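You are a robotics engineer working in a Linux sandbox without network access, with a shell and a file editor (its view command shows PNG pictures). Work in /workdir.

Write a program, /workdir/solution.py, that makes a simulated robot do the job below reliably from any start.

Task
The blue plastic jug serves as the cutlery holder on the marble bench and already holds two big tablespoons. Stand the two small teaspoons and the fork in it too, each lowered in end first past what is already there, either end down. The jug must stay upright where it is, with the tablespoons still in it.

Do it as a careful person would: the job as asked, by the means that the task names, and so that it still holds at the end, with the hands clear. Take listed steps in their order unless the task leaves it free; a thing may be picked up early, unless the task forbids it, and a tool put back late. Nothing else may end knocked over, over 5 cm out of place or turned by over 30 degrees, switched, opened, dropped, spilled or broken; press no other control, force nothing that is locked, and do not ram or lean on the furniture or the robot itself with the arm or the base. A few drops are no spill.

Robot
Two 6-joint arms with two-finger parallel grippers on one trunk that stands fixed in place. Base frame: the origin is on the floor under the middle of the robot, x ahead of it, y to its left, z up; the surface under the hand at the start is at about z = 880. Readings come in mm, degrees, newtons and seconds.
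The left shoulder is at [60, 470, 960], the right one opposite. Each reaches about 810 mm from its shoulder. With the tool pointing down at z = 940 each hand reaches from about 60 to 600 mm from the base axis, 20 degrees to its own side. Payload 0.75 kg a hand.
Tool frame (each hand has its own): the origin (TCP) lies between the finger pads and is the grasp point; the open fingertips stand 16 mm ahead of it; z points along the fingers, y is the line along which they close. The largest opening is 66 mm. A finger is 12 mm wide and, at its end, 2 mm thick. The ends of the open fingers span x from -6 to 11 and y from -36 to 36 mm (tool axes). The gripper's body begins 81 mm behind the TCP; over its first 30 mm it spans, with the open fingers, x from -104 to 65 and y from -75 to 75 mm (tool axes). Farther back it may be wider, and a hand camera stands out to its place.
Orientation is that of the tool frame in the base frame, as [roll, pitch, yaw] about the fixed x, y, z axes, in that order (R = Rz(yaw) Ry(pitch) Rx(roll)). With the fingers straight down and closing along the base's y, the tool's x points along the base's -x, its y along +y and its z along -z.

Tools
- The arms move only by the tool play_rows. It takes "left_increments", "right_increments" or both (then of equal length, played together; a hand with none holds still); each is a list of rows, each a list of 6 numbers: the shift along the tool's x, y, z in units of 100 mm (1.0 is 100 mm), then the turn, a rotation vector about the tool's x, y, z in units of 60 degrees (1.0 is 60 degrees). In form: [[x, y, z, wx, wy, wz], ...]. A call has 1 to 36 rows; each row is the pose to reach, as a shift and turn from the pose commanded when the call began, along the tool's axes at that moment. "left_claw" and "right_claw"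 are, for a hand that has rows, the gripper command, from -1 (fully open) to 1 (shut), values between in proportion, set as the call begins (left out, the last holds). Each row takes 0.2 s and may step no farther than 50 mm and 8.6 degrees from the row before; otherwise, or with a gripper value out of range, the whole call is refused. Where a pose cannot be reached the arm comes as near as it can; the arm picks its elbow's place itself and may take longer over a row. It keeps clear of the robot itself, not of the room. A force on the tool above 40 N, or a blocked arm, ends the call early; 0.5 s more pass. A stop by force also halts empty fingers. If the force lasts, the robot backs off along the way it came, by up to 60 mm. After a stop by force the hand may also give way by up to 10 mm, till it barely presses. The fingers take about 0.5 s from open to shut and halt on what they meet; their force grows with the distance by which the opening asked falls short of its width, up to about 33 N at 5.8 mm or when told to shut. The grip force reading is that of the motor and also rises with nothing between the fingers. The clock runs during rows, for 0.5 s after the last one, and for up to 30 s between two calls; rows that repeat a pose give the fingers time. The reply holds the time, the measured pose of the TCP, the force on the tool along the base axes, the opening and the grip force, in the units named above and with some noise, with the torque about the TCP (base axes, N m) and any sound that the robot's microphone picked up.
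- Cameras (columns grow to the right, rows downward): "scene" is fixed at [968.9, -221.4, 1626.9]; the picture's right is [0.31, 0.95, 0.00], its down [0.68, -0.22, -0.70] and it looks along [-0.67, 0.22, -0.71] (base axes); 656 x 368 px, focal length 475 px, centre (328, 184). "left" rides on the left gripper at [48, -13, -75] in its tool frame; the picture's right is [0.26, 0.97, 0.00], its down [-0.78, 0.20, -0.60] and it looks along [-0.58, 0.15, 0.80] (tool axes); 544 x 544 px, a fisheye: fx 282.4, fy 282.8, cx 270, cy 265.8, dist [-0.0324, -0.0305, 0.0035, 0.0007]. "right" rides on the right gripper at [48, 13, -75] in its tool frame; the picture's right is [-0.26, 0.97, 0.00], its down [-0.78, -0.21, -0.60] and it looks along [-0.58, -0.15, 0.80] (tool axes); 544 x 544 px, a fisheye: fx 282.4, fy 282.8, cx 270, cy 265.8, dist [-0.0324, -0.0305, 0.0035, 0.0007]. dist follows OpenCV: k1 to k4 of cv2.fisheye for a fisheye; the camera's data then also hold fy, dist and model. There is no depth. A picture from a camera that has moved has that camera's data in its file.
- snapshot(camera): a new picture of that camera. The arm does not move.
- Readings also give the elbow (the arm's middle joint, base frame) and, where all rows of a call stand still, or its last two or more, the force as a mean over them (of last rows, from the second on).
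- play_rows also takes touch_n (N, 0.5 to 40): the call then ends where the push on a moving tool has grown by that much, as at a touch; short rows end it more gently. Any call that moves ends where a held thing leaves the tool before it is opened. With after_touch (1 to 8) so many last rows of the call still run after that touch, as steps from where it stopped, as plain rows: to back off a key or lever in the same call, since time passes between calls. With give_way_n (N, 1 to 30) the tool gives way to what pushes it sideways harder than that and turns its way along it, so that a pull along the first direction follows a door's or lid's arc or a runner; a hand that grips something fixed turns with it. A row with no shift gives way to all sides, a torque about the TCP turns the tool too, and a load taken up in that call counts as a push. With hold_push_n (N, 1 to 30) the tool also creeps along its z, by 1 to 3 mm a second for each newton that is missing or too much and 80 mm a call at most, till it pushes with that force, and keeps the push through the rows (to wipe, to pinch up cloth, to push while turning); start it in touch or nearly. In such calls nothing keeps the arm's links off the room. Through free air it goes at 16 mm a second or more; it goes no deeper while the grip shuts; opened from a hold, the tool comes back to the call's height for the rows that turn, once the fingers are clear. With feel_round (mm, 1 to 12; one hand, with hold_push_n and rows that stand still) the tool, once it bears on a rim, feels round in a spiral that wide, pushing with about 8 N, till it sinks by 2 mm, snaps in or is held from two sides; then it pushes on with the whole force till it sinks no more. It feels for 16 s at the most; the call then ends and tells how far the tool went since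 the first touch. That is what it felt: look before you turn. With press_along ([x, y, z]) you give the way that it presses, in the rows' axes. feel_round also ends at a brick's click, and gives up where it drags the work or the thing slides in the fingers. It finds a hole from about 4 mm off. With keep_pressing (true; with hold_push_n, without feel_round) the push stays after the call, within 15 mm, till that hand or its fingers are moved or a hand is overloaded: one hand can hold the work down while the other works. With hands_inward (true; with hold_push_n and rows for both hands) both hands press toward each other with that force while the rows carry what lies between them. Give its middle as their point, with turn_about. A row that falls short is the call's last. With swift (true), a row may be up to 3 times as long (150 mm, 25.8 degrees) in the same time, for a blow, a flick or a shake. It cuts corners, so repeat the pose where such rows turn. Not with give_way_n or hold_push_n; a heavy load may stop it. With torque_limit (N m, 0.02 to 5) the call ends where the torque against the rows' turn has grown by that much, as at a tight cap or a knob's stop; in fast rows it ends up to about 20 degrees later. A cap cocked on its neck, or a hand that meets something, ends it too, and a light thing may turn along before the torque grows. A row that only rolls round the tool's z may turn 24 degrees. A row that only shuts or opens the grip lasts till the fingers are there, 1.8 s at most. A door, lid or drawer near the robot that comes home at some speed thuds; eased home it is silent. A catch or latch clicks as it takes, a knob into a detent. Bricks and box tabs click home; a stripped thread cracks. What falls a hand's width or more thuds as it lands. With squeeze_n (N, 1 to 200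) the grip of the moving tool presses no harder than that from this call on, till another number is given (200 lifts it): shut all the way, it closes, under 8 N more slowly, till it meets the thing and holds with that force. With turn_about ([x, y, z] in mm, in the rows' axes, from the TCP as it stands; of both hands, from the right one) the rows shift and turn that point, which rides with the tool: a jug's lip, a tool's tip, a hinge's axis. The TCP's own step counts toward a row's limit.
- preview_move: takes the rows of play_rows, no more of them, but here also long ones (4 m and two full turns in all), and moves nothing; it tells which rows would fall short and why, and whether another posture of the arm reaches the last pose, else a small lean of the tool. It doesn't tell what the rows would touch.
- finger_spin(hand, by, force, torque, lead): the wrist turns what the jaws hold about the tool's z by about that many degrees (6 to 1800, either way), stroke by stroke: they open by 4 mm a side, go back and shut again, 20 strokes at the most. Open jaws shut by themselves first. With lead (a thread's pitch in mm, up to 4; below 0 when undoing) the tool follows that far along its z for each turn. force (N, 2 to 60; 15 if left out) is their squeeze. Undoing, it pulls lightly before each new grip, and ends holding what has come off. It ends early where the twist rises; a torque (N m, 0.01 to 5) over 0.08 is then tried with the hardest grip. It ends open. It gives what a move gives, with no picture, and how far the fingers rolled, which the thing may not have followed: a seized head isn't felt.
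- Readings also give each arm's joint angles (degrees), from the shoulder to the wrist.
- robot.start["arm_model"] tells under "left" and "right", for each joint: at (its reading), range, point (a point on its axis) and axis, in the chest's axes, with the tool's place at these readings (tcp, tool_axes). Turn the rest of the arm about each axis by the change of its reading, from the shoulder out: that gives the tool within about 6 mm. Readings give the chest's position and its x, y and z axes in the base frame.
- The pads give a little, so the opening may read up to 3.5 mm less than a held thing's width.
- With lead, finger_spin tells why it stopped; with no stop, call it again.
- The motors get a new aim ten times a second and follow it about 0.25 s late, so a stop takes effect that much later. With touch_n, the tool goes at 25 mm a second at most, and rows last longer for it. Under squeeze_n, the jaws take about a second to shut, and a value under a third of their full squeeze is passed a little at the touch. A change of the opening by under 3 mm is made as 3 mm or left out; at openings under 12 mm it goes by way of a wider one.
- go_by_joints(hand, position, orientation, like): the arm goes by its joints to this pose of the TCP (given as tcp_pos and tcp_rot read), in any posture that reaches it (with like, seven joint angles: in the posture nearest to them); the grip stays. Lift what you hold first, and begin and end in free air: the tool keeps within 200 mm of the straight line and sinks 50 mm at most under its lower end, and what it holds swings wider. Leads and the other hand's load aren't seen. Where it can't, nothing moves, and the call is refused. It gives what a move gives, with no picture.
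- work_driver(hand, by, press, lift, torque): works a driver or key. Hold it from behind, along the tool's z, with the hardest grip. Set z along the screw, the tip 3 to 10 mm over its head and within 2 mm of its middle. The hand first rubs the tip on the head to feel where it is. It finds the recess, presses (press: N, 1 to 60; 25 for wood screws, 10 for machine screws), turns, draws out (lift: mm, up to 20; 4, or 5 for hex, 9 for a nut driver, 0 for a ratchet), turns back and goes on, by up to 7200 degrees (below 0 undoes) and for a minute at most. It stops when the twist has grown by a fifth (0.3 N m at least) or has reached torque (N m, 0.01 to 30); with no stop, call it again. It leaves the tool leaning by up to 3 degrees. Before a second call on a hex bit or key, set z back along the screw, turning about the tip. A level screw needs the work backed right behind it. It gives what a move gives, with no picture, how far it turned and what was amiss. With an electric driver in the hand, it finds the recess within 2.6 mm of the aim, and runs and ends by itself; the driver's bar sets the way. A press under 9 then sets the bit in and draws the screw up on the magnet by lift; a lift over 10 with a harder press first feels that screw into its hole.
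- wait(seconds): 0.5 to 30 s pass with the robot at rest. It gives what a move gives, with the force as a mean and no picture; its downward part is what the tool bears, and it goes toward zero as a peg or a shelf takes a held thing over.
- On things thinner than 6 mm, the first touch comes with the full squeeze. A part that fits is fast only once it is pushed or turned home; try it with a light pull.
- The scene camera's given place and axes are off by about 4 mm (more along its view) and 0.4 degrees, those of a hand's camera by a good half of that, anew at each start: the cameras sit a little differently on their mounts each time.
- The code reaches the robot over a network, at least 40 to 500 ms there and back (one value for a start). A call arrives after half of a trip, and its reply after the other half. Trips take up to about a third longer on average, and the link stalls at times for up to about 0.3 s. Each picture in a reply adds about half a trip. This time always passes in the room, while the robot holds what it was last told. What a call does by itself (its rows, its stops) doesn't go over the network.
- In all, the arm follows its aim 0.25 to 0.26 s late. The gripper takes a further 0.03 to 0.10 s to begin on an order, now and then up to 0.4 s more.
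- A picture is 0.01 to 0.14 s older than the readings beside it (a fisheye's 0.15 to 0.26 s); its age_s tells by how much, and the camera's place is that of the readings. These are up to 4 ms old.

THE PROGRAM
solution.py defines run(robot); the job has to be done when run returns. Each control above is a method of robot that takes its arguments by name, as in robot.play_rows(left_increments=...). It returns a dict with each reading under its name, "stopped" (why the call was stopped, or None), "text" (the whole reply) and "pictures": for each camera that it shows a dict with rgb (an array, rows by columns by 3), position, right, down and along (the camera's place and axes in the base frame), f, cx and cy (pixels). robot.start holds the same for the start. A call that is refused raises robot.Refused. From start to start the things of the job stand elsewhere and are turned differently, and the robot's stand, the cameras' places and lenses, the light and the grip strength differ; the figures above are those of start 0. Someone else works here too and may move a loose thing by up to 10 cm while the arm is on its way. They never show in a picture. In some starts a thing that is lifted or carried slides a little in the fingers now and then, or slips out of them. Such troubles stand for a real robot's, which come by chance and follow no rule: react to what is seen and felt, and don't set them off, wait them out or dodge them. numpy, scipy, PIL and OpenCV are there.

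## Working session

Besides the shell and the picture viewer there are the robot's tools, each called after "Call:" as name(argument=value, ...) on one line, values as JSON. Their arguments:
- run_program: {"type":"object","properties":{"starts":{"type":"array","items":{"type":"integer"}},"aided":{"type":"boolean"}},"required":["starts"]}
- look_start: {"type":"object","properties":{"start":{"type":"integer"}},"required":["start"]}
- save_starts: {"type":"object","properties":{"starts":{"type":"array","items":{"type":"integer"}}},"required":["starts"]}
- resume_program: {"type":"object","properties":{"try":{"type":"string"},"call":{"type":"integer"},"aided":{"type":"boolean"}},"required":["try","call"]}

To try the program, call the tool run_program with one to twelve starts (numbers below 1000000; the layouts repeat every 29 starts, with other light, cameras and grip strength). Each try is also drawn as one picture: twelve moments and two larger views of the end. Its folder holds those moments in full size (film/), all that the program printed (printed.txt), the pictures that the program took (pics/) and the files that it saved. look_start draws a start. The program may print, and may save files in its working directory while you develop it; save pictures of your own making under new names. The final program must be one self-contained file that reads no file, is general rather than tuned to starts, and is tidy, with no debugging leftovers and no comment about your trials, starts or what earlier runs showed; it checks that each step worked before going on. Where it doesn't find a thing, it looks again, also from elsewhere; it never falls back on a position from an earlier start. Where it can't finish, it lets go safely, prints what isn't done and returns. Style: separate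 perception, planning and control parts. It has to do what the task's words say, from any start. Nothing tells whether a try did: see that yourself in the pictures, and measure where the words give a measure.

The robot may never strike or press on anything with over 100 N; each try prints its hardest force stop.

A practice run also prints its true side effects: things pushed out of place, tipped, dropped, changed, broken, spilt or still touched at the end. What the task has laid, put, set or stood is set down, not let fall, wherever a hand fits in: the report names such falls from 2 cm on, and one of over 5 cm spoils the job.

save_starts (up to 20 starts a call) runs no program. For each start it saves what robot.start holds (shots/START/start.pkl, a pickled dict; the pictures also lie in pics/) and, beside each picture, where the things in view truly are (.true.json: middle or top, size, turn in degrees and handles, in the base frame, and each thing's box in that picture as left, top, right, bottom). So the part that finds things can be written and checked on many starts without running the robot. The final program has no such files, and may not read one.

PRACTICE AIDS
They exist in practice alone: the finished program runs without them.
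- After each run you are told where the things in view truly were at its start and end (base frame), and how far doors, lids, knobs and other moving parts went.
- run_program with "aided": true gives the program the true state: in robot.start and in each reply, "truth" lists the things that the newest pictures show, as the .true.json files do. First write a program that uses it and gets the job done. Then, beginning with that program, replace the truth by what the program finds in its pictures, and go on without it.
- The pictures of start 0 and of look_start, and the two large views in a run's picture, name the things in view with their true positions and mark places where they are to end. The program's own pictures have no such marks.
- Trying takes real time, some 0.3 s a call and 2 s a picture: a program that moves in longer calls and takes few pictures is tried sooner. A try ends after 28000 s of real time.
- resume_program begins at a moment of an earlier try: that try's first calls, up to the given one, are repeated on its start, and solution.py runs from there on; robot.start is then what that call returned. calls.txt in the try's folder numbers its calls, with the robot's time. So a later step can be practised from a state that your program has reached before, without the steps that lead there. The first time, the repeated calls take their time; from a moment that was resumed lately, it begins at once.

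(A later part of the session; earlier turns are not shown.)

Call:
run_program(starts=[52,100,101,102,103,104,105,106,107,108])

```text
start 52: the program ran to its end; ended at 466 s after 308 calls; force stops 0; side effects: none; picture: runs/022_start52/film.png
truly, at the start (base frame, mm): teaspoon middle [393.0, 289.0, 883.0], turned -9.0 degrees; teaspoon middle [462.0, 163.0, 883.0], turned 90.0 degrees; fork middle [543.0, -182.0, 884.0], turned 22.0 degrees; tablespoon middle [428.0, 26.0, 964.0], turned 39.0 degrees; measuring jug middle [440.0, 29.0, 945.0], turned 117.0 degrees; tablespoon middle [430.0, 42.0, 971.0], turned 108.0 degrees; coffee cup middle [690.0, 159.0, 906.0], turned 90.0 degrees; dough ball middle [720.0, 275.0, 909.0], turned 90.0 degrees; arak glass middle [690.0, 59.0, 921.0], turned 90.0 degrees; dough ball middle [720.0, 350.0, 909.0], turned 90.0 degrees; dough board middle [720.0, 350.0, 886.0], turned -90.0 degrees; tea glass middle [690.0, -21.0, 924.0], turned 90.0 degrees; dough ball middle [720.0, 425.0, 909.0], turned 90.0 degrees
truly, at the end (base frame, mm): teaspoon middle [474.0, -19.0, 943.0], turned 3.0 degrees; jug top [451.0, 7.0, 884.0], turned 117.0 degrees; teaspoon middle [482.0, 9.0, 943.0], turned 37.0 degrees; fork middle [490.0, 34.0, 980.0], turned 127.0 degrees; dough cloth middle [468.0, 742.0, 883.0], its own corners [[378.0, 821.0, 881.0], [378.0, 814.0, 883.0], [383.0, 815.0, 884.0], [389.0, 818.0, 886.0]], 27% lying open
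truly, parts that move: left bowl cupboard door turns from 0 (shut) to 100 (open) degrees: 0 at the start, 0 to 0 on the way, 0 at the end
A teaspoon stands in the jug.
A teaspoon stands in the jug.
A fork stands in the jug.
All three are in the jug.

start 100: the program ran to its end; ended at 521 s after 259 calls; force stops 0; side effects: none; picture: runs/022_start100/film.png
truly, at the start (base frame, mm): teaspoon middle [319.0, 316.0, 883.0], turned -16.0 degrees; teaspoon middle [374.0, 206.0, 883.0], turned -100.0 degrees; fork middle [384.0, -261.0, 884.0], turned -67.0 degrees; measuring jug middle [433.0, 73.0, 945.0], turned -105.0 degrees; tablespoon middle [444.0, 67.0, 964.0], turned 177.0 degrees; tablespoon middle [432.0, 57.0, 971.0], turned -114.0 degrees; coffee cup middle [640.0, 183.0, 906.0], turned 90.0 degrees; arak glass middle [640.0, 83.0, 921.0], turned 90.0 degrees; dough ball middle [670.0, 275.0, 909.0], turned 90.0 degrees; dough ball middle [670.0, 350.0, 909.0], turned 90.0 degrees; tea glass middle [640.0, 3.0, 924.0], turned 90.0 degrees; dough board middle [670.0, 350.0, 886.0], turned -90.0 degrees; dough ball middle [670.0, 425.0, 909.0], turned 90.0 degrees; clay dish middle [660.0, -135.0, 899.0], turned 90.0 degrees
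truly, at the end (base frame, mm): teaspoon middle [421.0, 105.0, 939.0], turned 133.0 degrees; jug top [439.0, 97.0, 884.0], turned -105.0 degrees; teaspoon middle [439.0, 106.0, 928.0], turned 55.0 degrees; fork middle [485.0, 95.0, 979.0], turned -125.0 degrees; lemon half middle [623.0, -470.0, 911.0], turned 90.0 degrees; pomegranate half middle [623.0, -565.0, 916.0], turned 90.0 degrees; orange half middle [623.0, -375.0, 915.0], turned 90.0 degrees
truly, parts that move: left bowl cupboard door turns from 0 (shut) to 100 (open) degrees: 0 at the start, 0 to 0 on the way, 0 at the end
A teaspoon stands in the jug.
A teaspoon stands in the jug.
A fork stands in the jug.
All three are in the jug.

start 101: the program ran to its end; ended at 448 s after 273 calls; force stops 0; side effects: none; picture: runs/022_start101/film.png
truly, at the start (base frame, mm): teaspoon middle [417.0, 223.0, 883.0], turned -29.0 degrees; teaspoon middle [514.0, 193.0, 883.0], turned 161.0 degrees; fork middle [451.0, -264.0, 884.0], turned 162.0 degrees; tablespoon middle [408.0, -36.0, 971.0], turned 171.0 degrees; tablespoon middle [422.0, -44.0, 964.0], turned 102.0 degrees; measuring jug middle [424.0, -32.0, 945.0], turned -179.0 degrees; coffee cup middle [632.0, 130.0, 906.0], turned 90.0 degrees; dough ball middle [620.0, 275.0, 909.0], turned 90.0 degrees; tea glass middle [632.0, -50.0, 924.0], turned 90.0 degrees; arak glass middle [632.0, 30.0, 921.0], turned 90.0 degrees; dough ball middle [620.0, 350.0, 909.0], turned 90.0 degrees; dough board middle [620.0, 350.0, 886.0], turned -90.0 degrees; clay dish middle [652.0, -188.0, 899.0], turned 90.0 degrees; dough ball middle [620.0, 425.0, 909.0], turned 90.0 degrees; orange half middle [573.0, -375.0, 915.0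], turned 90.0 degrees; coffee bean beaker middle [720.0, 149.0, 923.0], turned -90.0 degrees
truly, at the end (base frame, mm): teaspoon middle [454.0, -69.0, 945.0], turned 18.0 degrees; jug top [449.0, -31.0, 884.0], turned -179.0 degrees; teaspoon middle [446.0, -34.0, 926.0], turned 161.0 degrees; fork middle [476.0, 5.0, 977.0], turned 149.0 degrees; lemon half middle [573.0, -470.0, 911.0], turned 90.0 degrees; pomegranate half middle [573.0, -565.0, 916.0], turned 90.0 degrees; orange half middle [573.0, -375.0, 915.0], turned 90.0 degrees; dough ball middle [620.0, 425.0, 909.0], turned 90.0 degrees; dough ball middle [620.0, 350.0, 909.0], turned 90.0 degrees; fruit board middle [620.0, -470.0, 888.0], turned -90.0 degrees; dough board middle [620.0, 350.0, 886.0], turned -90.0 degrees
truly, parts that move: right bowl cupboard door turns from 0 (shut) to 100 (open) degrees: 0 at the start, 0 to 0 on the way, 0 at the end
A teaspoon stands in the jug.
A teaspoon stands in the jug.
Setback: the right arm stopped: stopped in row 36 (right hand): the held thing left the tool; the commanded po
A fork stands in the jug.
All three are in the jug.

start 102: the program ran to its end; ended at 386 s after 238 calls; force stops 0; side effects: none; picture: runs/022_start102/film.png
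truly, at the start (base frame, mm): teaspoon middle [407.0, 312.0, 883.0], turned 174.0 degrees; teaspoon middle [520.0, 288.0, 883.0], turned -24.0 degrees; fork middle [392.0, -231.0, 884.0], turned -47.0 degrees; measuring jug middle [427.0, 0.0, 945.0], turned -44.0 degrees; tablespoon middle [441.0, -9.0, 971.0], turned -54.0 degrees; tablespoon middle [437.0, 7.0, 964.0], turned -123.0 degrees; tea glass middle [604.0, 0.0, 924.0], turned 90.0 degrees; arak glass middle [604.0, 80.0, 921.0], turned 90.0 degrees; clay dish middle [624.0, -138.0, 899.0], turned 90.0 degrees; coffee cup middle [604.0, 180.0, 906.0], turned 90.0 degrees
truly, at the end (base frame, mm): teaspoon middle [438.0, 20.0, 942.0], turned 119.0 degrees; jug top [409.0, 23.0, 884.0], turned -42.0 degrees; teaspoon middle [394.0, -11.0, 945.0], turned -26.0 degrees; fork middle [402.0, 69.0, 980.0], turned -179.0 degrees; pomegranate half middle [623.0, -515.0, 916.0], turned 90.0 degrees; lemon half middle [623.0, -420.0, 911.0], turned 90.0 degrees; orange half middle [623.0, -325.0, 915.0], turned 90.0 degrees
truly, parts that move: left bowl cupboard door turns from 0 (shut) to 100 (open) degrees: 0 at the start, 0 to 0 on the way, 0 at the end
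A teaspoon was let go in the jug but does not show; looking for it round the jug.
A teaspoon stands in the jug.
A fork stands in the jug.
All three are in the jug.

start 103: the program ran to its end; ended at 343 s after 219 calls; force stops 0; side effects: none; picture: runs/022_start103/film.png
truly, at the start (base frame, mm): teaspoon middle [297.0, 271.0, 883.0], turned -160.0 degrees; teaspoon middle [490.0, 229.0, 883.0], turned 93.0 degrees; fork middle [311.0, -287.0, 884.0], turned 172.0 degrees; measuring jug middle [349.0, -1.0, 945.0], turned 3.0 degrees; tablespoon middle [351.0, 12.0, 964.0], turned -75.0 degrees; tablespoon middle [365.0, 4.0, 971.0], turned -6.0 degrees; tea glass middle [501.0, -50.0, 924.0], turned 90.0 degrees; coffee cup middle [501.0, 130.0, 906.0], turned 90.0 degrees; arak glass middle [501.0, 30.0, 921.0], turned 90.0 degrees; clay dish middle [521.0, -188.0, 899.0], turned 90.0 degrees; dough ball middle [620.0, 275.0, 909.0], turned 90.0 degrees; dough ball middle [620.0, 350.0, 909.0], turned 90.0 degrees; walnut middle [661.0, -118.0, 900.0], turned 90.0 degrees; walnut middle [661.0, -170.0, 900.0], turned 110.0 degrees; dough board middle [620.0, 350.0, 886.0], turned -90.0 degrees; walnut tray middle [661.0, -170.0, 888.0], turned -90.0 degrees
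truly, at the end (base frame, mm): teaspoon middle [342.0, -34.0, 946.0], turned 23.0 degrees; jug top [322.0, 0.0, 884.0], turned 4.0 degrees; teaspoon middle [291.0, -10.0, 943.0], turned -25.0 degrees; fork middle [297.0, 36.0, 979.0], turned 30.0 degrees; lemon half middle [573.0, -470.0, 911.0], turned 90.0 degrees; orange half middle [573.0, -375.0, 915.0], turned 90.0 degrees; pomegranate half middle [573.0, -565.0, 916.0], turned 90.0 degrees; dough cloth middle [369.0, 742.0, 883.0], its own corners [[278.0, 821.0, 881.0], [278.0, 814.0, 883.0], [283.0, 814.0, 884.0], [289.0, 818.0, 886.0]], 27% lying open; dough ball middle [620.0, 425.0, 909.0], turned 90.0 degrees; fruit board middle [620.0, -470.0, 888.0], turned -90.0 degrees; dough ball middle [620.0, 350.0, 909.0], turned 90.0 degrees; garlic clove middle [549.0, 692.0, 886.0], turned 89.0 degrees
truly, parts that move: dough press ram slides from 0 (shut) to 86 (open) mm: -0 at the start, -0 to -0 on the way, -0 at the end
A teaspoon stands in the jug.
A teaspoon stands in the jug.
A fork stands in the jug.
All three are in the jug.

start 104: the program ran to its end; ended at 346 s after 196 calls; force stops 0; side effects: none; picture: runs/022_start104/film.png
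truly, at the start (base frame, mm): teaspoon middle [285.0, 339.0, 883.0], turned 103.0 degrees; teaspoon middle [461.0, 298.0, 883.0], turned -95.0 degrees; fork middle [312.0, -279.0, 884.0], turned 91.0 degrees; tablespoon middle [292.0, 33.0, 971.0], turned 176.0 degrees; tablespoon middle [306.0, 25.0, 964.0], turned 107.0 degrees; measuring jug middle [308.0, 38.0, 945.0], turned -174.0 degrees; coffee cup middle [556.0, 180.0, 906.0], turned 90.0 degrees; tea glass middle [556.0, 0.0, 924.0], turned 90.0 degrees; dough ball middle [620.0, 325.0, 909.0], turned 90.0 degrees; arak glass middle [556.0, 80.0, 921.0], turned 90.0 degrees; dough ball middle [620.0, 400.0, 909.0], turned 90.0 degrees; dough board middle [620.0, 400.0, 886.0], turned -90.0 degrees; clay dish middle [576.0, -138.0, 899.0], turned 90.0 degrees; dough ball middle [620.0, 475.0, 909.0], turned 90.0 degrees; coffee bean beaker middle [720.0, 199.0, 923.0], turned -90.0 degrees; orange half middle [573.0, -325.0, 915.0], turned 90.0 degrees
truly, at the end (base frame, mm): teaspoon middle [367.0, 34.0, 945.0], turned 80.0 degrees; jug top [332.0, 41.0, 884.0], turned -174.0 degrees; teaspoon middle [358.0, 21.0, 943.0], turned 2.0 degrees; fork middle [316.0, 81.0, 978.0], turned -160.0 degrees; pomegranate half middle [573.0, -515.0, 916.0], turned 90.0 degrees; lemon half middle [573.0, -420.0, 911.0], turned 90.0 degrees; orange half middle [573.0, -325.0, 915.0], turned 90.0 degrees; dough ball middle [620.0, 475.0, 909.0], turned 90.0 degrees; garlic clove middle [551.0, 647.0, 886.0], turned 154.0 degrees; dough ball middle [620.0, 400.0, 909.0], turned 90.0 degrees; dough cloth middle [369.0, 792.0, 883.0], its own corners [[278.0, 871.0, 881.0], [278.0, 864.0, 883.0], [283.0, 864.0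, 884.0], [289.0, 868.0, 886.0]], 27% lying open; dough board middle [620.0, 400.0, 886.0], turned -90.0 degrees; fruit board middle [620.0, -420.0, 888.0], turned -90.0 degrees; dough ball middle [620.0, 325.0, 909.0], turned 90.0 degrees; garlic clove middle [552.0, 698.0, 886.0], turned 122.0 degrees
truly, parts that move: dough press ram slides from 0 (shut) to 86 (open) mm: -0 at the start, -0 to -0 on the way, -0 at the end
A teaspoon stands in the jug.
A teaspoon stands in the jug.
Setback: the fork is not where it was.
A fork stands in the jug.
All three are in the jug.

start 105: the program ran to its end; ended at 377 s after 220 calls; force stops 0; side effects: none; picture: runs/022_start105/film.png
truly, at the start (base frame, mm): teaspoon middle [379.0, 238.0, 883.0], turned 74.0 degrees; jug top [363.0, 81.0, 884.0], turned 84.0 degrees; teaspoon middle [532.0, 409.0, 883.0], turned -146.0 degrees; fork middle [358.0, -107.0, 884.0], turned 40.0 degrees; pomegranate half middle [623.0, -465.0, 916.0], turned 90.0 degrees; lemon half middle [623.0, -370.0, 911.0], turned 90.0 degrees; tablespoon middle [364.0, 122.0, 971.0], turned 74.0 degrees; tablespoon middle [354.0, 110.0, 964.0], turned 5.0 degrees; measuring jug middle [366.0, 105.0, 945.0], turned 84.0 degrees; orange half middle [623.0, -275.0, 915.0], turned 90.0 degrees; fruit board middle [670.0, -370.0, 888.0], turned -90.0 degrees; pomegranate half middle [717.0, -465.0, 916.0], turned 90.0 degrees; coffee cup middle [640.0, 264.0, 906.0], turned 90.0 degrees; lemon half middle [717.0, -370.0, 911.0], turned 90.0 degrees; dough ball middle [670.0, 375.0, 909.0], turned 90.0 degrees; drinking glass middle [740.0, -584.0, 933.0], turned 90.0 degrees
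truly, at the end (base frame, mm): teaspoon middle [368.0, 71.0, 932.0], turned 124.0 degrees; jug top [371.0, 78.0, 884.0], turned 87.0 degrees; fork middle [413.0, 96.0, 979.0], turned 119.0 degrees; pomegranate half middle [623.0, -465.0, 916.0], turned 90.0 degrees; tablespoon middle [368.0, 118.0, 971.0], turned 83.0 degrees; lemon half middle [623.0, -370.0, 911.0], turned 90.0 degrees; tablespoon middle [357.0, 105.0, 965.0], turned 2.0 degrees
truly, parts that move: top table linen drawer slides from 0 (shut) to 580 (open) mm: 0 at the start, 0 to 0 on the way, 0 at the end; dough press ram slides from 0 (shut) to 86 (open) mm: -0 at the start, -0 to -0 on the way, -0 at the end; left bowl cupboard door turns from 0 (shut) to 100 (open) degrees: 0 at the start, 0 to 0 on the way, 0 at the end
A teaspoon stands in the jug.
A teaspoon stands in the jug.
A fork stands in the jug.
All three are in the jug.

start 106: the program ran to its end; ended at 501 s after 307 calls; force stops 0; side effects: none; picture: runs/022_start106/film.png
truly, at the start (base frame, mm): teaspoon middle [398.0, 327.0, 883.0], turned 7.0 degrees; teaspoon middle [488.0, 328.0, 883.0], turned -43.0 degrees; fork middle [420.0, -134.0, 884.0], turned -24.0 degrees; pomegranate half middle [673.0, -465.0, 916.0], turned 90.0 degrees; lemon half middle [673.0, -370.0, 911.0], turned 90.0 degrees; measuring jug middle [445.0, 103.0, 945.0], turned -117.0 degrees; tablespoon middle [440.0, 87.0, 971.0], turned -127.0 degrees; tablespoon middle [454.0, 95.0, 964.0], turned 164.0 degrees; fruit board middle [720.0, -370.0, 888.0], turned -90.0 degrees; pomegranate half middle [767.0, -465.0, 916.0], turned 90.0 degrees; lemon half middle [767.0, -370.0, 911.0], turned 90.0 degrees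; drinking glass middle [790.0, -584.0, 933.0], turned 90.0 degrees; soup bowl middle [720.0, -720.0, 911.0], turned 90.0 degrees; orange half middle [767.0, -275.0, 915.0], turned 90.0 degrees; coffee cup middle [619.0, 230.0, 906.0], turned 90.0 degrees
truly, at the end (base frame, mm): teaspoon middle [495.0, 115.0, 946.0], turned 70.0 degrees; jug top [458.0, 130.0, 884.0], turned -116.0 degrees; teaspoon middle [484.0, 156.0, 945.0], turned 133.0 degrees; fork middle [476.0, 168.0, 977.0], turned 133.0 degrees; measuring jug middle [448.0, 108.0, 945.0], turned -116.0 degrees
A teaspoon stands in the jug.
A teaspoon stands in the jug.
A fork stands in the jug.
All three are in the jug.

start 107: the program ran to its end; ended at 343 s after 196 calls; force stops 0; side effects: fork is still touched; fork was dropped, not set down; picture: runs/022_start107/film.png
truly, at the start (base frame, mm): teaspoon middle [294.0, 424.0, 883.0], turned 153.0 degrees; jug top [391.0, 79.0, 884.0], turned 15.0 degrees; teaspoon middle [311.0, 231.0, 883.0], turned -118.0 degrees; fork middle [321.0, -65.0, 884.0], turned 77.0 degrees; pomegranate half middle [573.0, -465.0, 916.0], turned 90.0 degrees; lemon half middle [573.0, -370.0, 911.0], turned 90.0 degrees; fruit board middle [620.0, -370.0, 888.0], turned -90.0 degrees; orange half middle [573.0, -275.0, 915.0], turned 90.0 degrees; pomegranate half middle [667.0, -465.0, 916.0], turned 90.0 degrees; lemon half middle [667.0, -370.0, 911.0], turned 90.0 degrees; drinking glass middle [690.0, -584.0, 933.0], turned 90.0 degrees; orange half middle [667.0, -275.0, 915.0], turned 90.0 degrees; top table linen drawer middle [583.0, -586.0, 754.0], slid to 0.0 (shut 0.0, open 580.0); soup bowl middle [620.0,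 -720.0, 911.0], turned 90.0 degrees; dough ball middle [620.0, 450.0, 909.0], turned 90.0 degrees; dough ball middle [620.0, 525.0, 909.0], turned 90.0 degrees
truly, at the end (base frame, mm): teaspoon middle [412.0, 48.0, 945.0], turned 33.0 degrees; jug top [391.0, 79.0, 884.0], turned 15.0 degrees; fork middle [31.0, 108.0, 835.0], turned 112.0 degrees; pomegranate half middle [573.0, -465.0, 916.0], turned 90.0 degrees; lemon half middle [573.0, -370.0, 911.0], turned 90.0 degrees; dough ball middle [620.0, 450.0, 909.0], turned 90.0 degrees; dough ball middle [620.0, 525.0, 909.0], turned 90.0 degrees; dough ball middle [620.0, 375.0, 909.0], turned 90.0 degrees; dough board middle [620.0, 450.0, 886.0], turned -90.0 degrees; orange half middle [573.0, -275.0, 915.0], turned 90.0 degrees; garlic clove middle [551.0, 697.0, 886.0], turned 154.0 degrees; coffee cup middle [564.0, 230.0, 906.0], turned 90.0 degrees; fruit board middle [620.0, -370.0, 888.0], turned -90.0 degrees
truly, parts that move: top table linen drawer slides from 0 (shut) to 580 (open) mm: 0 at the start, 0 to 0 on the way, 0 at the end; right bowl cupboard door turns from 0 (shut) to 100 (open) degrees: 0 at the start, 0 to 0 on the way, 0 at the end; citrus press ram slides from 0 (shut) to 75 (open) mm: -0 at the start, -0 to -0 on the way, -0 at the end; dough press ram slides from 0 (shut) to 86 (open) mm: -0 at the start, -0 to -0 on the way, -0 at the end
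A teaspoon stands in the jug.
A teaspoon stands in the jug.
Setback: the left arm stopped: stopped in row 29 (left hand): the held thing left the tool; the commanded pose
Not seen to stand in the jug: 1 fork.

start 108: the program ran to its end; ended at 347 s after 215 calls; force stops 0; side effects: none; picture: runs/022_start108/film.png
truly, at the start (base frame, mm): teaspoon middle [297.0, 239.0, 883.0], turned -5.0 degrees; teaspoon middle [408.0, 297.0, 883.0], turned 162.0 degrees; fork middle [328.0, -157.0, 884.0], turned -5.0 degrees; tablespoon middle [371.0, 58.0, 964.0], turned -1.0 degrees; measuring jug middle [382.0, 53.0, 945.0], turned 77.0 degrees; tablespoon middle [383.0, 70.0, 971.0], turned 68.0 degrees; coffee cup middle [590.0, 233.0, 906.0], turned 90.0 degrees; tea glass middle [590.0, 53.0, 924.0], turned 90.0 degrees; arak glass middle [590.0, 133.0, 921.0], turned 90.0 degrees; dough ball middle [620.0, 325.0, 909.0], turned 90.0 degrees; clay dish middle [610.0, -85.0, 899.0], turned 90.0 degrees; dough ball middle [620.0, 400.0, 909.0], turned 90.0 degrees; dough board middle [620.0, 400.0, 886.0], turned -90.0 degrees; dough ball middle [620.0, 475.0, 909.0], turned 90.0 degrees; orange half middle [573.0, -325.0, 915.0], turned 90.0 degrees; coffee bean beaker middle [720.0, 199.0, 923.0], turned -90.0 degrees
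truly, at the end (base frame, mm): teaspoon middle [381.0, 16.0, 927.0], turned 116.0 degrees; jug top [380.0, 23.0, 884.0], turned 81.0 degrees; teaspoon middle [407.0, 9.0, 944.0], turned 50.0 degrees; fork middle [426.0, 33.0, 1000.0], turned 98.0 degrees; pomegranate half middle [573.0, -515.0, 916.0], turned 90.0 degrees; lemon half middle [573.0, -420.0, 911.0], turned 90.0 degrees; orange half middle [573.0, -325.0, 915.0], turned 90.0 degrees; dough ball middle [620.0, 475.0, 909.0], turned 90.0 degrees; dough ball middle [620.0, 400.0, 909.0], turned 90.0 degrees; fruit board middle [620.0, -420.0, 888.0], turned -90.0 degrees; dough board middle [620.0, 400.0, 886.0], turned -90.0 degrees; dough ball middle [620.0, 325.0, 909.0], turned 90.0 degrees
A teaspoon stands in the jug.
A teaspoon stands in the jug.
A fork stands in the jug.
All three are in the jug.
```

```bash
cd /workdir; cut -c1-190 runs/022_start107/trace.txt | grep -v "  rim #\|in jug\|set_sec\|fit_rim" | sed 's/array(//g; s/  */ /g; s/\[ /[/g' | awk '/PRINT A teaspoon/{f++} f==2' | head -32; echo; cut -c1-190 runs/022_start101/trace.txt | grep -v "  rim #\|in jug\|set_sec" | sed 's/array(//g; s/  */ /g; s/\[ /[/g' | awk '/PRINT A teaspoon/{f++} f==2' | head -24
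```

```text
[191] PRINT A teaspoon stands in the jug.
[194] find_pieces #22 f(324,-63,165)0.77 t(487,-55,18)0.25 f(260,24,-93)0.22 t(455,-87,-159)0.21 (2.7s)
[194] plan_move left c5.5 from118 lean48.0 spin180.0 roll0.0 
[204] track_piece #23 0.54 [320.1 -64.8 877.8 164. 0.8 5.1 0. ] 
[206] track_piece mid #24 0.35 [312. -66.1 891.6 161.8 0.8 2.5 -2.1] 
[224] touch_down err [1.1 -1.1 -6. ] from [0.4 -0.5 12.3]
[224] steps 0.9 1.6 2.9 1.1 1.9 1.9 2.1 2.1 2.5 1.2 -0.0 -0.0 0.1 | F 4 4 5 4 6 6 6 6 5 5 6 7 8 6
[226] grip left 0.0 -> 5.0 F32.7 at [287.9 -59. 900.1] [-0.6, 3.6, 4.2] q[81. 36. 81. -60. 54. 98.] 
[235] call 157 play_rows STOP stopped in row 29 (left hand): the held thing left the tool; the commanded pose is now the [('heard', 'thud, thud')]
[236] PRINT Setback: the left arm stopped: stopped in row 29 (left hand)
[237] grip left 22.0 -> 22.0 F0.0 at [299.7 228.8 1250.2] [-0.6, 0.3, 4.5] q[32. -12. 72. 24. 96. 83.] 
[241] find_pieces #25 f(542,-320,-90)0.28 t(616,330,-162)0.27 f(243,-205,-90)0.26 t(601,-154,-51)0.24 (5.5s)
[257] find_pieces #27 t(472,721,-147)0.28 t(428,620,48)0.27 f(246,472,84)0.18 t(318,536,-144)0.18 (2.7s)
[263] find_pieces #28 f(251,323,-93)0.21 f(256,441,90)0.18 t(331,532,-147)0.15 t(251,553,87)0.12 (2.7s)
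[268] find_pieces #29 t(256,257,90)0.23 f(256,206,84)0.14 t(505,33,-27)0.07 t(457,30,-27)0.07 (2.8s)
[273] find_pieces #30 t(460,-82,12)0.29 t(408,-108,21)0.20 f(251,-28,84)0.09 t(547,139,18)0.05 (2.7s)
[279] find_pieces #31 t(441,-215,36)0.21 t(248,-236,90)0.20 f(264,-8,-90)0.18 t(337,-215,42)0.17 (2.6s)
[290] find_pieces #32 t(408,-122,24)0.36 f(248,-285,87)0.21 t(539,-383,90)0.19 t(532,-293,-87)0.19 (2.6s)
[295] find_pieces #33 f(534,-463,-81)0.23 t(281,-397,66)0.19 f(264,-437,75)0.16 f(241,-410,90)0.16 (3.0s)
[301] find_pieces #34 f(523,-340,93)0.20 f(526,-464,-87)0.13 t(640,-319,-180)0.13 t(582,-316,9)0.12 (2.8s)
[306] find_pieces #35 f(617,-231,0)0.25 t(526,-292,-90)0.19 f(491,-175,42)0.19 t(620,-175,-138)0.16 (2.9s)
[310] find_pieces #36 t(460,-88,18)0.21 t(473,-63,-150)0.20 t(536,-13,-123)0.19 f(480,-79,-153)0.16 (2.8s)
[315] find_pieces #37 t(464,147,-117)0.21 t(692,-61,-84)0.19 t(475,-58,-150)0.17 t(475,180,-96)0.15 (3.1s)
[326] find_pieces #38 f(571,67,126)0.15 t(686,390,84)0.15 f(609,163,81)0.15 t(580,80,150)0.12 (3.2s)
[332] find_pieces #39 f(465,406,-144)0.20 f(580,427,84)0.18 f(475,444,-132)0.16 t(587,534,87)0.14 (3.0s)
[337] find_pieces #40 f(480,430,-144)0.29 f(393,683,24)0.27 t(326,547,-144)0.24 t(430,638,57)0.22 (2.7s)
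[343] find_pieces #41 t(627,330,-162)0.31 f(542,-320,-87)0.27 f(244,-122,-87)0.26 f(241,-259,-90)0.25 (5.5s)
[343] PRINT Not seen to stand in the jug: 1 fork.
[343] calls 196

[269] PRINT A teaspoon stands in the jug.
[272] find_pieces #25 f(446,-268,-111)0.88 t(466,-167,-156)0.28 t(460,-189,12)0.22 t(382,-240,-129)0.18 (2.9s)
[272] plan_move right c2.4 from118 lean48.0 spin180.0 roll0.0 
[285] track_piece #26 0.87 [457.5 -253.4 877.7 251. -1.8 -2.1 0.1] 
[288] track_piece mid #27 0.73 [455.2 -253.5 881.2 254.5 -2.2 -4.9 3.6] 
[302] touch_down err [0.5 0.5 4.3] from [-0.7 0.5 13.1]
[302] steps 1.8 1.4 2.7 1.0 1.8 0.1 -0.0 -0.0 | F 5 6 5 6 6 6 9 12 8
[304] grip right 0.0 -> 6.1 F20.5 at [449.1 -279.1 899.8] [3.6, -1.3, 7.2] q[7. 15. 118. 67. 49. -109.] 
[314] call 197 play_rows STOP stopped in row 36 (right hand): the held thing left the tool; the commanded pose is now th [('heard', 'thud')]
[315] PRINT Setback: the right arm stopped: stopped in row 36 (right han
[317] grip right 22.0 -> 22.1 F0.1 at [373.1 -152.8 1131.4] [-2.3, -2.7, -0.3] q[36. 1. 80. 21. 75. 69.] 
[320] find_pieces #28 t(470,-170,15)0.23 t(310,-90,-156)0.20 t(548,-323,-180)0.19 f(256,-178,-87)0.15 (5.2s)
[331] fit_rim #29 ([449.7, -35.1, 999.2]), [-6.3, -10.1, -10.8]), [0.2, -0.5, 0. ])) 
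[338] find_pieces #30 t(291,702,96)0.31 t(437,713,93)0.25 t(424,518,51)0.24 t(359,598,-162)0.21 (3.0s)
[343] find_pieces #31 t(419,516,51)0.22 f(245,316,-87)0.19 f(314,425,39)0.16 t(339,470,-126)0.16 (3.0s)
[348] find_pieces #32 f(243,206,-87)0.19 t(471,315,-141)0.11 f(239,313,-81)0.09 t(458,337,-126)0.08 (2.9s)
[353] find_pieces #33 t(290,-80,177)0.39 f(245,27,87)0.16 f(371,-88,-180)0.13 t(477,-125,96)0.10 (2.8s)
[364] find_pieces #34 f(314,-92,171)0.83 t(464,-164,-153)0.16 t(255,16,87)0.16 f(247,-221,87)0.16 (2.8s)
[364] plan_move right c3.6 from118 lean48.0 spin180.0 roll0.0 
[373] track_piece #35 0.59 [328.6 -102.2 879.1 172.4 -1. 1.4 -0. ] 
[376] track_piece mid #36 0.53 [331.5 -95. 881.8 176.9 -2.4 0.4 4.7] 
[391] touch_down err [-0.4 0.2 2.4] from [0. 0.4 15.2]
[391] steps 2.4 1.7 2.3 1.8 1.7 2.8 -0.0 -0.0 -0.0 0.1 | F 6 6 5 6 6 5 7 7 10 13 7
[393] grip right 0.0 -> 6.1 F20.6 at [305.3 -96. 898.9] [-2.5, -4.7, 7.4] q[76. 22. 106. -58. 61. 119.] 
```

View /workdir/runs/022_start107/film.png

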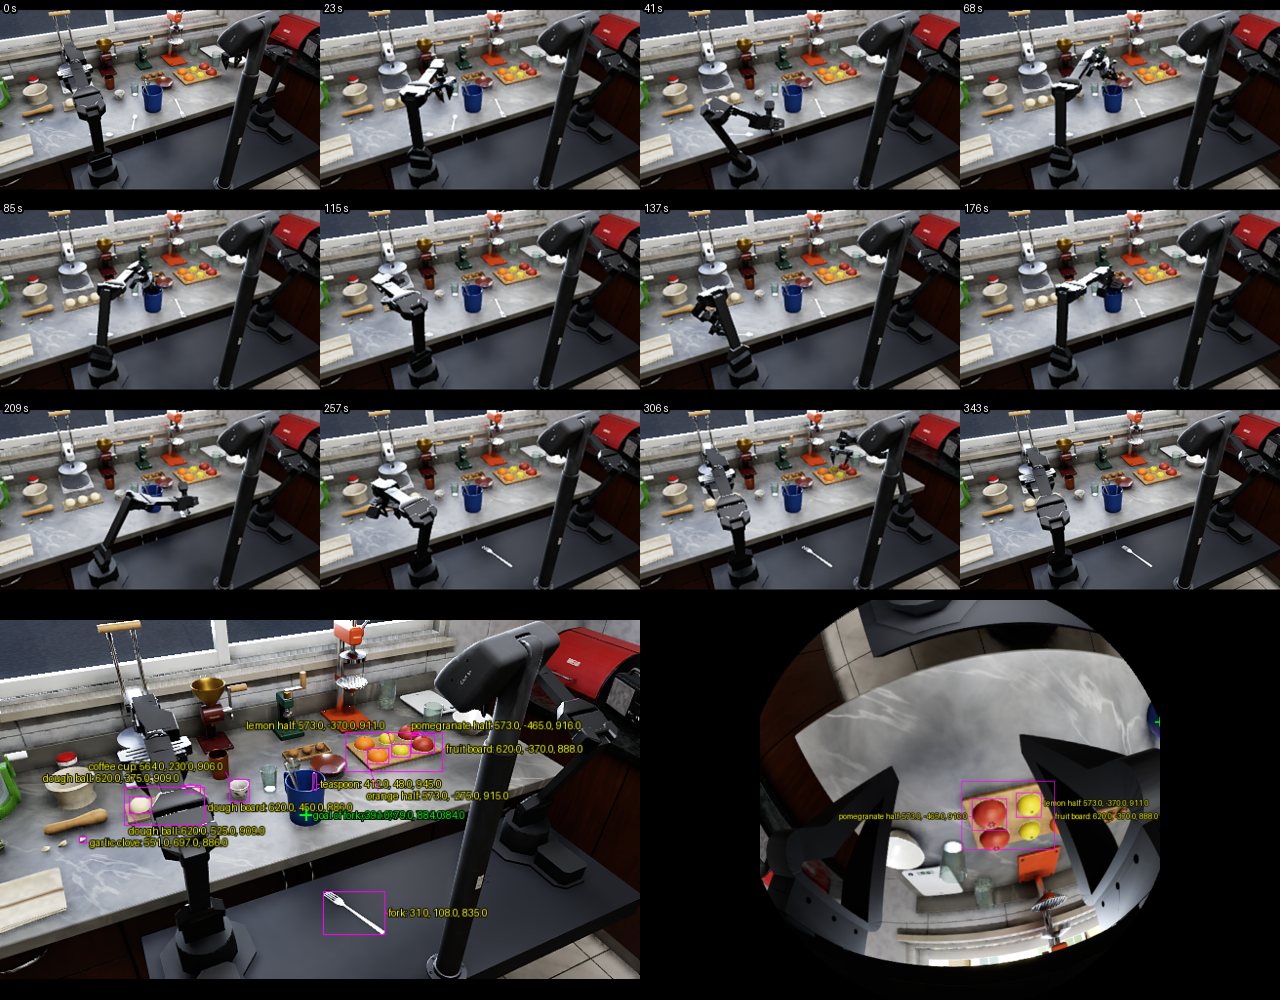

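```bash
cd /workdir; cut -c1-190 runs/022_start104/trace.txt | grep -v "  rim #\|in jug\|set_sec\|fit_rim" | sed 's/array(//g; s/  */ /g; s/\[ /[/g' | awk '/PRINT A teaspoon/{f++} f==2' | head -14; for f in runs/01[7-9]_*/trace.txt runs/02*/trace.txt; do awk -v f=$(echo $f | cut -d/ -f2) '/plan_move/{m=$0} /grip .* 0.0 ->/{ if (m ~ /from118/) {split(m,a,"plan_move"); split($0,b,"->"); printf "%s %s%s; ", f, substr(a[2],2,1), substr(b[2],1,10)} }' $f; done; echo; sed -n 148,160p runs/022_start107/calls.txt | cut -c1-200; ls runs/022_start107 runs/022_start107/film
```

```text
[203] PRINT A teaspoon stands in the jug.
[216] find_pieces #23 f(300,-271,177)0.76 f(238,-250,87)0.22 f(511,-378,84)0.19 f(207,-365,-90)0.04 (2.6s)
[216] plan_move right c1.5 from118 lean48.0 spin180.0 roll0.0 
[226] track_piece #24 0.59 [312.1 -314.6 876.2 175.3 -2.4 -3.8 0.1] 
[226] PRINT Setback: the fork is not where it was.
[231] find_pieces #25 f(312,-270,-177)0.74 t(670,451,-96)0.35 t(580,368,-87)0.29 t(574,-187,-60)0.26 (5.1s)
[250] find_pieces #27 f(300,-271,177)0.78 t(231,-342,-93)0.23 f(236,-263,87)0.21 f(240,-151,-90)0.12 (2.8s)
[250] plan_move right c1.8 from68 lean37.0 spin0.0 roll0.0 
[264] track_piece #28 0.82 [313.8 -267.9 876.3 177.8 -0.1 -7.4 -0. ] 
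[267] track_piece mid #29 0.70 [310.8 -278.3 889.2 182.3 -1.3 -3.5 5.4] 
[283] touch_down err [0.2 0.1 1.8] from [0. -0.1 14. ]
[283] steps 1.5 2.8 1.6 1.4 2.3 1.6 0.8 0.1 0.1 -0.0 | F 7 6 6 6 6 6 6 12 16 17 12
[285] grip right 0.0 -> 7.6 F24.8 at [339.1 -274.9 906.5] [7.5, 3.3, 11.9] q[24. 26. 93. 19. 97. -158.] 
[330] touch_down err [2. 0.2 -0.2] from [1.4 -0.3 24. ]
017_start0 l 0.0 F26.0; 017_start0 l 5.6 F33.0; 017_start2 r 5.6 F32.7; 018_start0 l 5.6 F33.2; 018_start7 r 5.6 F30.5; 018_start8 r 5.2 F23.8; 019_start12 l 21.4 F33.; 019_start12 l 5.6 F32.8; 019_start13 l 5.7 F23.1; 019_start14 r 5.8 F33.0; 019_start15 r 5.8 F33.2; 019_start17 r 21.3 F33.; 019_start18 l 5.2 F32.9; 019_start8 r 5.6 F24.1; 020_start11 l 5.8 F30.0; 020_start20 r 5.8 F23.2; 020_start22 r 5.3 F24.8; 020_start22 l 5.6 F25.3; 020_start22 l 5.6 F25.0; 020_start24 l 5.4 F31.0; 020_start26 l 5.5 F33.2; 020_start27 r 5.6 F19.9; 021_start21 r 5.5 F26.7; 021_start43 r 5.4 F32.7; 021_start44 r 5.6 F29.1; 022_start100 l 5.8 F33.2; 022_start101 r 6.1 F20.5; 022_start101 r 6.1 F20.6; 022_start103 r 5.9 F27.4; 022_start107 l 5.0 F32.7; 
148 218.0 s play_rows
149 218.9 s play_rows
150 219.9 s play_rows
151 220.8 s play_rows
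152 221.8 s play_rows
153 222.8 s play_rows
154 223.7 s play_rows
155 225.7 s play_rows
156 227.8 s play_rows
157 234.8 s play_rows
158 235.6 s go_by_joints
159 237.4 s play_rows
160 240.8 s play_rows
runs/022_start107:
calls.txt
film
film.png
log.pkl
pics
printed.txt
solution.py
steps.pkl
trace.txt

runs/022_start107/film:
00_0s.png
01_23s.png
02_41s.png
03_68s.png
04_85s.png
05_115s.png
06_137s.png
07_176s.png
08_209s.png
09_257s.png
10_306s.png
11_343s.png
```

Call:
run_program(starts=[107,101], aided=true)

```text
start 107: the program ran to its end; ended at 264 s after 185 calls; force stops 0; side effects: none; picture: runs/023_start107/film.png
truly, at the start (base frame, mm): teaspoon middle [294.0, 424.0, 883.0], turned 153.0 degrees; jug top [391.0, 79.0, 884.0], turned 15.0 degrees; teaspoon middle [311.0, 231.0, 883.0], turned -118.0 degrees; fork middle [321.0, -65.0, 884.0], turned 77.0 degrees; pomegranate half middle [573.0, -465.0, 916.0], turned 90.0 degrees; lemon half middle [573.0, -370.0, 911.0], turned 90.0 degrees; fruit board middle [620.0, -370.0, 888.0], turned -90.0 degrees; orange half middle [573.0, -275.0, 915.0], turned 90.0 degrees; pomegranate half middle [667.0, -465.0, 916.0], turned 90.0 degrees; lemon half middle [667.0, -370.0, 911.0], turned 90.0 degrees; drinking glass middle [690.0, -584.0, 933.0], turned 90.0 degrees; orange half middle [667.0, -275.0, 915.0], turned 90.0 degrees; top table linen drawer middle [583.0, -586.0, 754.0], slid to 0.0 (shut 0.0, open 580.0); soup bowl middle [620.0, -720.0, 911.0], turned 90.0 degrees; dough ball middle [620.0, 450.0, 909.0], turned 90.0 degrees; dough ball middle [620.0, 525.0, 909.0], turned 90.0 degrees
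truly, at the end (base frame, mm): jug top [389.0, 79.0, 884.0], turned 16.0 degrees; teaspoon middle [403.0, 44.0, 945.0], turned 25.0 degrees; fork middle [382.0, 125.0, 980.0], turned 0.0 degrees; pomegranate half middle [573.0, -465.0, 916.0], turned 90.0 degrees; lemon half middle [573.0, -370.0, 911.0], turned 90.0 degrees; dough ball middle [620.0, 450.0, 909.0], turned 90.0 degrees; dough ball middle [620.0, 525.0, 909.0], turned 90.0 degrees; orange half middle [573.0, -275.0, 915.0], turned 90.0 degrees; dough ball middle [620.0, 375.0, 909.0], turned 90.0 degrees; dough board middle [620.0, 450.0, 886.0], turned -90.0 degrees; fruit board middle [620.0, -370.0, 888.0], turned -90.0 degrees
truly, parts that move: top table linen drawer slides from 0 (shut) to 580 (open) mm: 0 at the start, 0 to 0 on the way, 0 at the end; right bowl cupboard door turns from 0 (shut) to 100 (open) degrees: 0 at the start, 0 to 0 on the way, 0 at the end
A teaspoon stands in the jug.
A teaspoon stands in the jug.
A fork stands in the jug.
All three are in the jug.

start 101: the program ran to its end; ended at 358 s after 231 calls; force stops 0; side effects: none; picture: runs/023_start101/film.png
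truly, at the start (base frame, mm): teaspoon middle [417.0, 223.0, 883.0], turned -29.0 degrees; teaspoon middle [514.0, 193.0, 883.0], turned 161.0 degrees; fork middle [451.0, -264.0, 884.0], turned 162.0 degrees; tablespoon middle [408.0, -36.0, 971.0], turned 171.0 degrees; tablespoon middle [422.0, -44.0, 964.0], turned 102.0 degrees; measuring jug middle [424.0, -32.0, 945.0], turned -179.0 degrees; coffee cup middle [632.0, 130.0, 906.0], turned 90.0 degrees; dough ball middle [620.0, 275.0, 909.0], turned 90.0 degrees; tea glass middle [632.0, -50.0, 924.0], turned 90.0 degrees; arak glass middle [632.0, 30.0, 921.0], turned 90.0 degrees; dough ball middle [620.0, 350.0, 909.0], turned 90.0 degrees; dough board middle [620.0, 350.0, 886.0], turned -90.0 degrees; clay dish middle [652.0, -188.0, 899.0], turned 90.0 degrees; dough ball middle [620.0, 425.0, 909.0], turned 90.0 degrees; orange half middle [573.0, -375.0, 915.0], turned 90.0 degrees; coffee bean beaker middle [720.0, 149.0, 923.0], turned -90.0 degrees
truly, at the end (base frame, mm): teaspoon middle [433.0, -53.0, 940.0], turned 28.0 degrees; jug top [450.0, -34.0, 884.0], turned 178.0 degrees; teaspoon middle [453.0, -37.0, 927.0], turned -167.0 degrees; fork middle [472.0, -30.0, 965.0], turned -41.0 degrees; lemon half middle [573.0, -470.0, 911.0], turned 90.0 degrees; pomegranate half middle [573.0, -565.0, 916.0], turned 90.0 degrees; orange half middle [573.0, -375.0, 915.0], turned 90.0 degrees; dough cloth middle [369.0, 742.0, 883.0], its own corners [[278.0, 821.0, 881.0], [278.0, 814.0, 883.0], [283.0, 814.0, 884.0], [289.0, 818.0, 886.0]], 27% lying open; garlic clove middle [551.0, 597.0, 886.0], turned 154.0 degrees; garlic clove middle [552.0, 648.0, 886.0], turned 122.0 degrees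; dough ball middle [620.0, 425.0, 909.0], turned 90.0 degrees; fruit board middle [620.0, -470.0, 888.0], turned -90.0 degrees; dough ball middle [620.0, 350.0, 909.0], turned 90.0 degrees; garlic clove middle [549.0, 692.0, 886.0], turned 89.0 degrees; wooden pestle middle [623.0, 606.0, 899.0], turned -166.0 degrees
A teaspoon stands in the jug.
A teaspoon was let go in the jug but does not show; looking for it round the jug.
A fork stands in the jug.
All three are in the jug.
```

```bash
cd /workdir; for s in 107 101; do cut -c1-190 runs/023_start$s/trace.txt | grep -v "  rim #\|set_sec\|fit_rim\|in jug tabl" | sed 's/array(//g; s/  */ /g; s/\[ /[/g' | awk '/PRINT A teaspoon/{f++} f>=1' | grep -v "find_p\|track"| tail -32 | cut -c1-150; echo; done
```

```text
[130] touch_down err [-0.3 -0.8 -0. ] from [-0.3 -1. 12.7]
[130] steps 1.4 1.3 2.2 2.3 2.4 1.6 1.2 0.2 0.1 -0.0 | F 5 6 6 6 6 6 6 9 16 18 14
[132] grip left 0.0 -> 9.3 F33.3 at [320.1 460.1 897.6] [4.3, 2.9, 9.9] q[-19. 17. 117. 29. 90. -151.] 
[134] held #18 w 9.3 model [293.7 421.3 926.7] true-model [3.3 1.7 -0.7] dyaw1 dtilt-2 [922.0, 930.0] jug [391.0, 79.0]
[149] held #20 w 9.3 model [351.5 70.4 1086.5] true-model [-1.5 -1.4 4.5] dyaw-1 dtilt3 [1028.0, 1154.0] jug [391.0, 79.0]
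[169] touch_down err [-0.2 -2. 1. ] from [-1. -0.3 23.2]
[169] steps 2.0 2.1 1.2 1.8 2.3 2.3 2.0 2.1 1.9 2.0 2.3 0.2 -0.1 0.1 | F 6 7 6 7 6 6 7 6 6 6 8 6 11 12 12
[171] held #26 w 9.2 model [367. 54.7 939.7] true-model [-3. -0.7 5.3] dyaw3 dtilt2 [883.0, 1007.0] jug []
[173] grip left 22.0 -> 22.1 F0.0 at [364.3 60.4 988.4] [17.1, -14.4, 2.6] q[43. 25. 74. 29. 75. 86.] 
[173] placed [-16.1 -13.5 4. ] side 220.0 swing [-12.2 -10.4 0. ] c4.7
[180] in jug teaspoon r37 side225 z945 [883.0, 1007.0] tilt79
[180] in jug teaspoon r38 side290 z945 [883.0, 1007.0] tilt79
[180] new_side 219.0 
[180] PRINT A teaspoon stands in the jug.
[182] plan_move right c6.5 from118 lean37.0 spin180.0 roll0.0 
[213] touch_down err [0.1 0.5 2.8] from [0.6 0.4 14.8]
[213] steps 1.7 2.4 2.2 1.9 1.4 2.3 0.1 -0.0 -0.0 | F 5 6 7 6 5 6 7 10 12 10
[215] grip right 0.0 -> 5.4 F32.8 at [306.1 -62.7 902.6] [-1.4, 1.0, 8.5] q[74. 27. 92. -44. 67. 108.] 
[217] held #31 w 5.4 model [329. -68.3 917. ] true-model [-7. 4.3 -4. ] dyaw1 dtilt-2 [909.0, 917.0] jug [390.0, 79.0]
[228] held #33 w 5.1 model [374. 91.3 1116.3] true-model [0. 1.7 -0.3] dyaw-1 dtilt2 [1020.0, 1212.0] jug [390.0, 79.0]
[247] touch_down err [-0.5 1.5 9.7] from [-1.1 1. 21.9]
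[247] steps 3.1 1.0 3.0 0.1 -0.5 2.7 0.1 1.2 0.1 0.6 0.8 -0.0 | F 5 5 5 4 4 4 4 3 4 4 4 5 1
[248] held #38 w 5.0 model [386.7 120.9 984.4] true-model [-1.7 2.1 -4.4] dyaw-1 dtilt2 [884.0, 1076.0] jug []
[251] grip right 22.0 -> 21.9 F0.0 at [385.5 109.2 1009. ] [10.1, 13.0, 5.3] q[54. 42. 47. 27. 56. 136.] 
[251] placed [-4.5 25.6 4. ] side 100.0 swing [13.7 -8.2 0. ] c6.5
[258] in jug teaspoon r35 side225 z945 [883.0, 1007.0] tilt79
[258] in jug teaspoon r38 side292 z945 [883.0, 1007.0] tilt79
[258] in jug fork r47 side99 z980 [884.0, 1076.0] tilt83
[258] new_side 102.0 
[258] PRINT A fork stands in the jug.
[263] PRINT All three are in the jug.
[263] calls 185

[209] grip right 0.0 -> 9.4 F21.3 at [310.1 137. 895.4] [-1.3, -2.5, 6.3] q[66. 41. 70. 12. 28. -14.] 
[211] held #22 w 9.4 model [324.8 175. 896.7] true-model [-5.8 1. 5.3] dyaw2 dtilt-3 [897.0, 907.0] jug []
[226] held #24 w 9.3 model [430. -16.3 1078.8] true-model [-2. 3.3 7.2] dyaw1 dtilt3 [1022.0, 1149.0] jug [449.0, -32.0]
[236] held #30 w 9.1 model [446.1 -0.8 958.2] true-model [-0.1 2.8 7.8] dyaw2 dtilt1 [904.0, 1029.0] jug []
[245] touch_down err [0.5 1.2 10.8] from [0.7 -0.6 21.2]
[245] steps 0.9 3.7 3.6 0.1 1.3 0.5 -0.0 0.1 0.2 | F 6 6 5 6 6 5 7 10 13 6
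[246] held #31 w 9.1 model [445.9 5.2 947.1] true-model [0.1 3.8 7.9] dyaw2 dtilt-0 [893.0, 1017.0] jug []
[248] grip right 22.0 -> 22.1 F0.1 at [448. -2.7 996.1] [-18.0, -16.8, -4.3] q[42. 36. 56. 30. 66. 126.] 
[248] placed [0. 27. 4.] side 90.0 swing [12. -10.6 0. ] c5.2
[256] in jug teaspoon r26 side233 z941 [879.0, 1002.0] tilt100
[256] in jug teaspoon r7 side344 z927 [884.0, 970.0] tilt140
[256] new_side None 
[256] PRINT A teaspoon was let go in the jug but does not show; looking 
[268] plan_move right c2.9 from118 lean48.0 spin180.0 roll0.0 
[296] touch_down err [0.9 -0.1 3.4] from [0.8 -0.9 14.5]
[296] steps 2.1 2.7 1.9 2.2 1.9 0.1 0.1 0.1 | F 6 6 6 6 6 7 9 11 7
[298] grip right 0.0 -> 6.1 F21.1 at [448.5 -279.7 899.6] [3.6, -1.1, 6.4] q[7. 14. 119. 68. 49. -109.] 
[300] held #38 w 6.1 model [454.8 -254.5 923.6] true-model [-3.8 -9.5 -0.6] dyaw1 dtilt-4 [919.0, 927.0] jug [449.0, -32.0]
[313] held #40 w 5.8 model [466.8 -55.1 1108.5] true-model [-4.8 2.1 11.5] dyaw2 dtilt1 [1024.0, 1216.0] jug []
[337] touch_down err [2.6 0.3 0.1] from [2. 1. 27.1]
[337] steps 3.8 1.1 1.6 3.1 1.5 3.7 0.5 0.7 3.2 0.7 4.0 0.9 1.5 0.5 0.2 -0.0 | F 7 7 7 6 5 6 6 6 6 6 7 6 6 6 8 10 2
[339] held #45 w 6.1 model [490.1 -24.5 969. ] true-model [-2.1 3.5 10. ] dyaw3 dtilt-0 [883.0, 1075.0] jug []
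[341] grip right 22.0 -> 22.1 F0.0 at [483.2 -32.5 995.1] [-15.1, -15.4, -4.8] q[47. 30. 66. -3. 51. -165.] 
[341] placed [21.7 3.8 4. ] side 10.0 swing [11.9 -10.7 0. ] c2.1
[347] in jug teaspoon r25 side228 z940 [879.0, 1002.0] tilt101
[347] in jug teaspoon r4 side315 z927 [883.0, 971.0] tilt139
[347] in jug fork r22 side10 z965 [883.0, 1047.0] tilt56
[347] new_side 34.5 
[347] placed [21.7 3.8 4. ] side 34.5 swing [11.9 -10.7 0. ] c2.1
[347] PRINT A fork stands in the jug.
[358] PRINT All three are in the jug.
[358] calls 231
```

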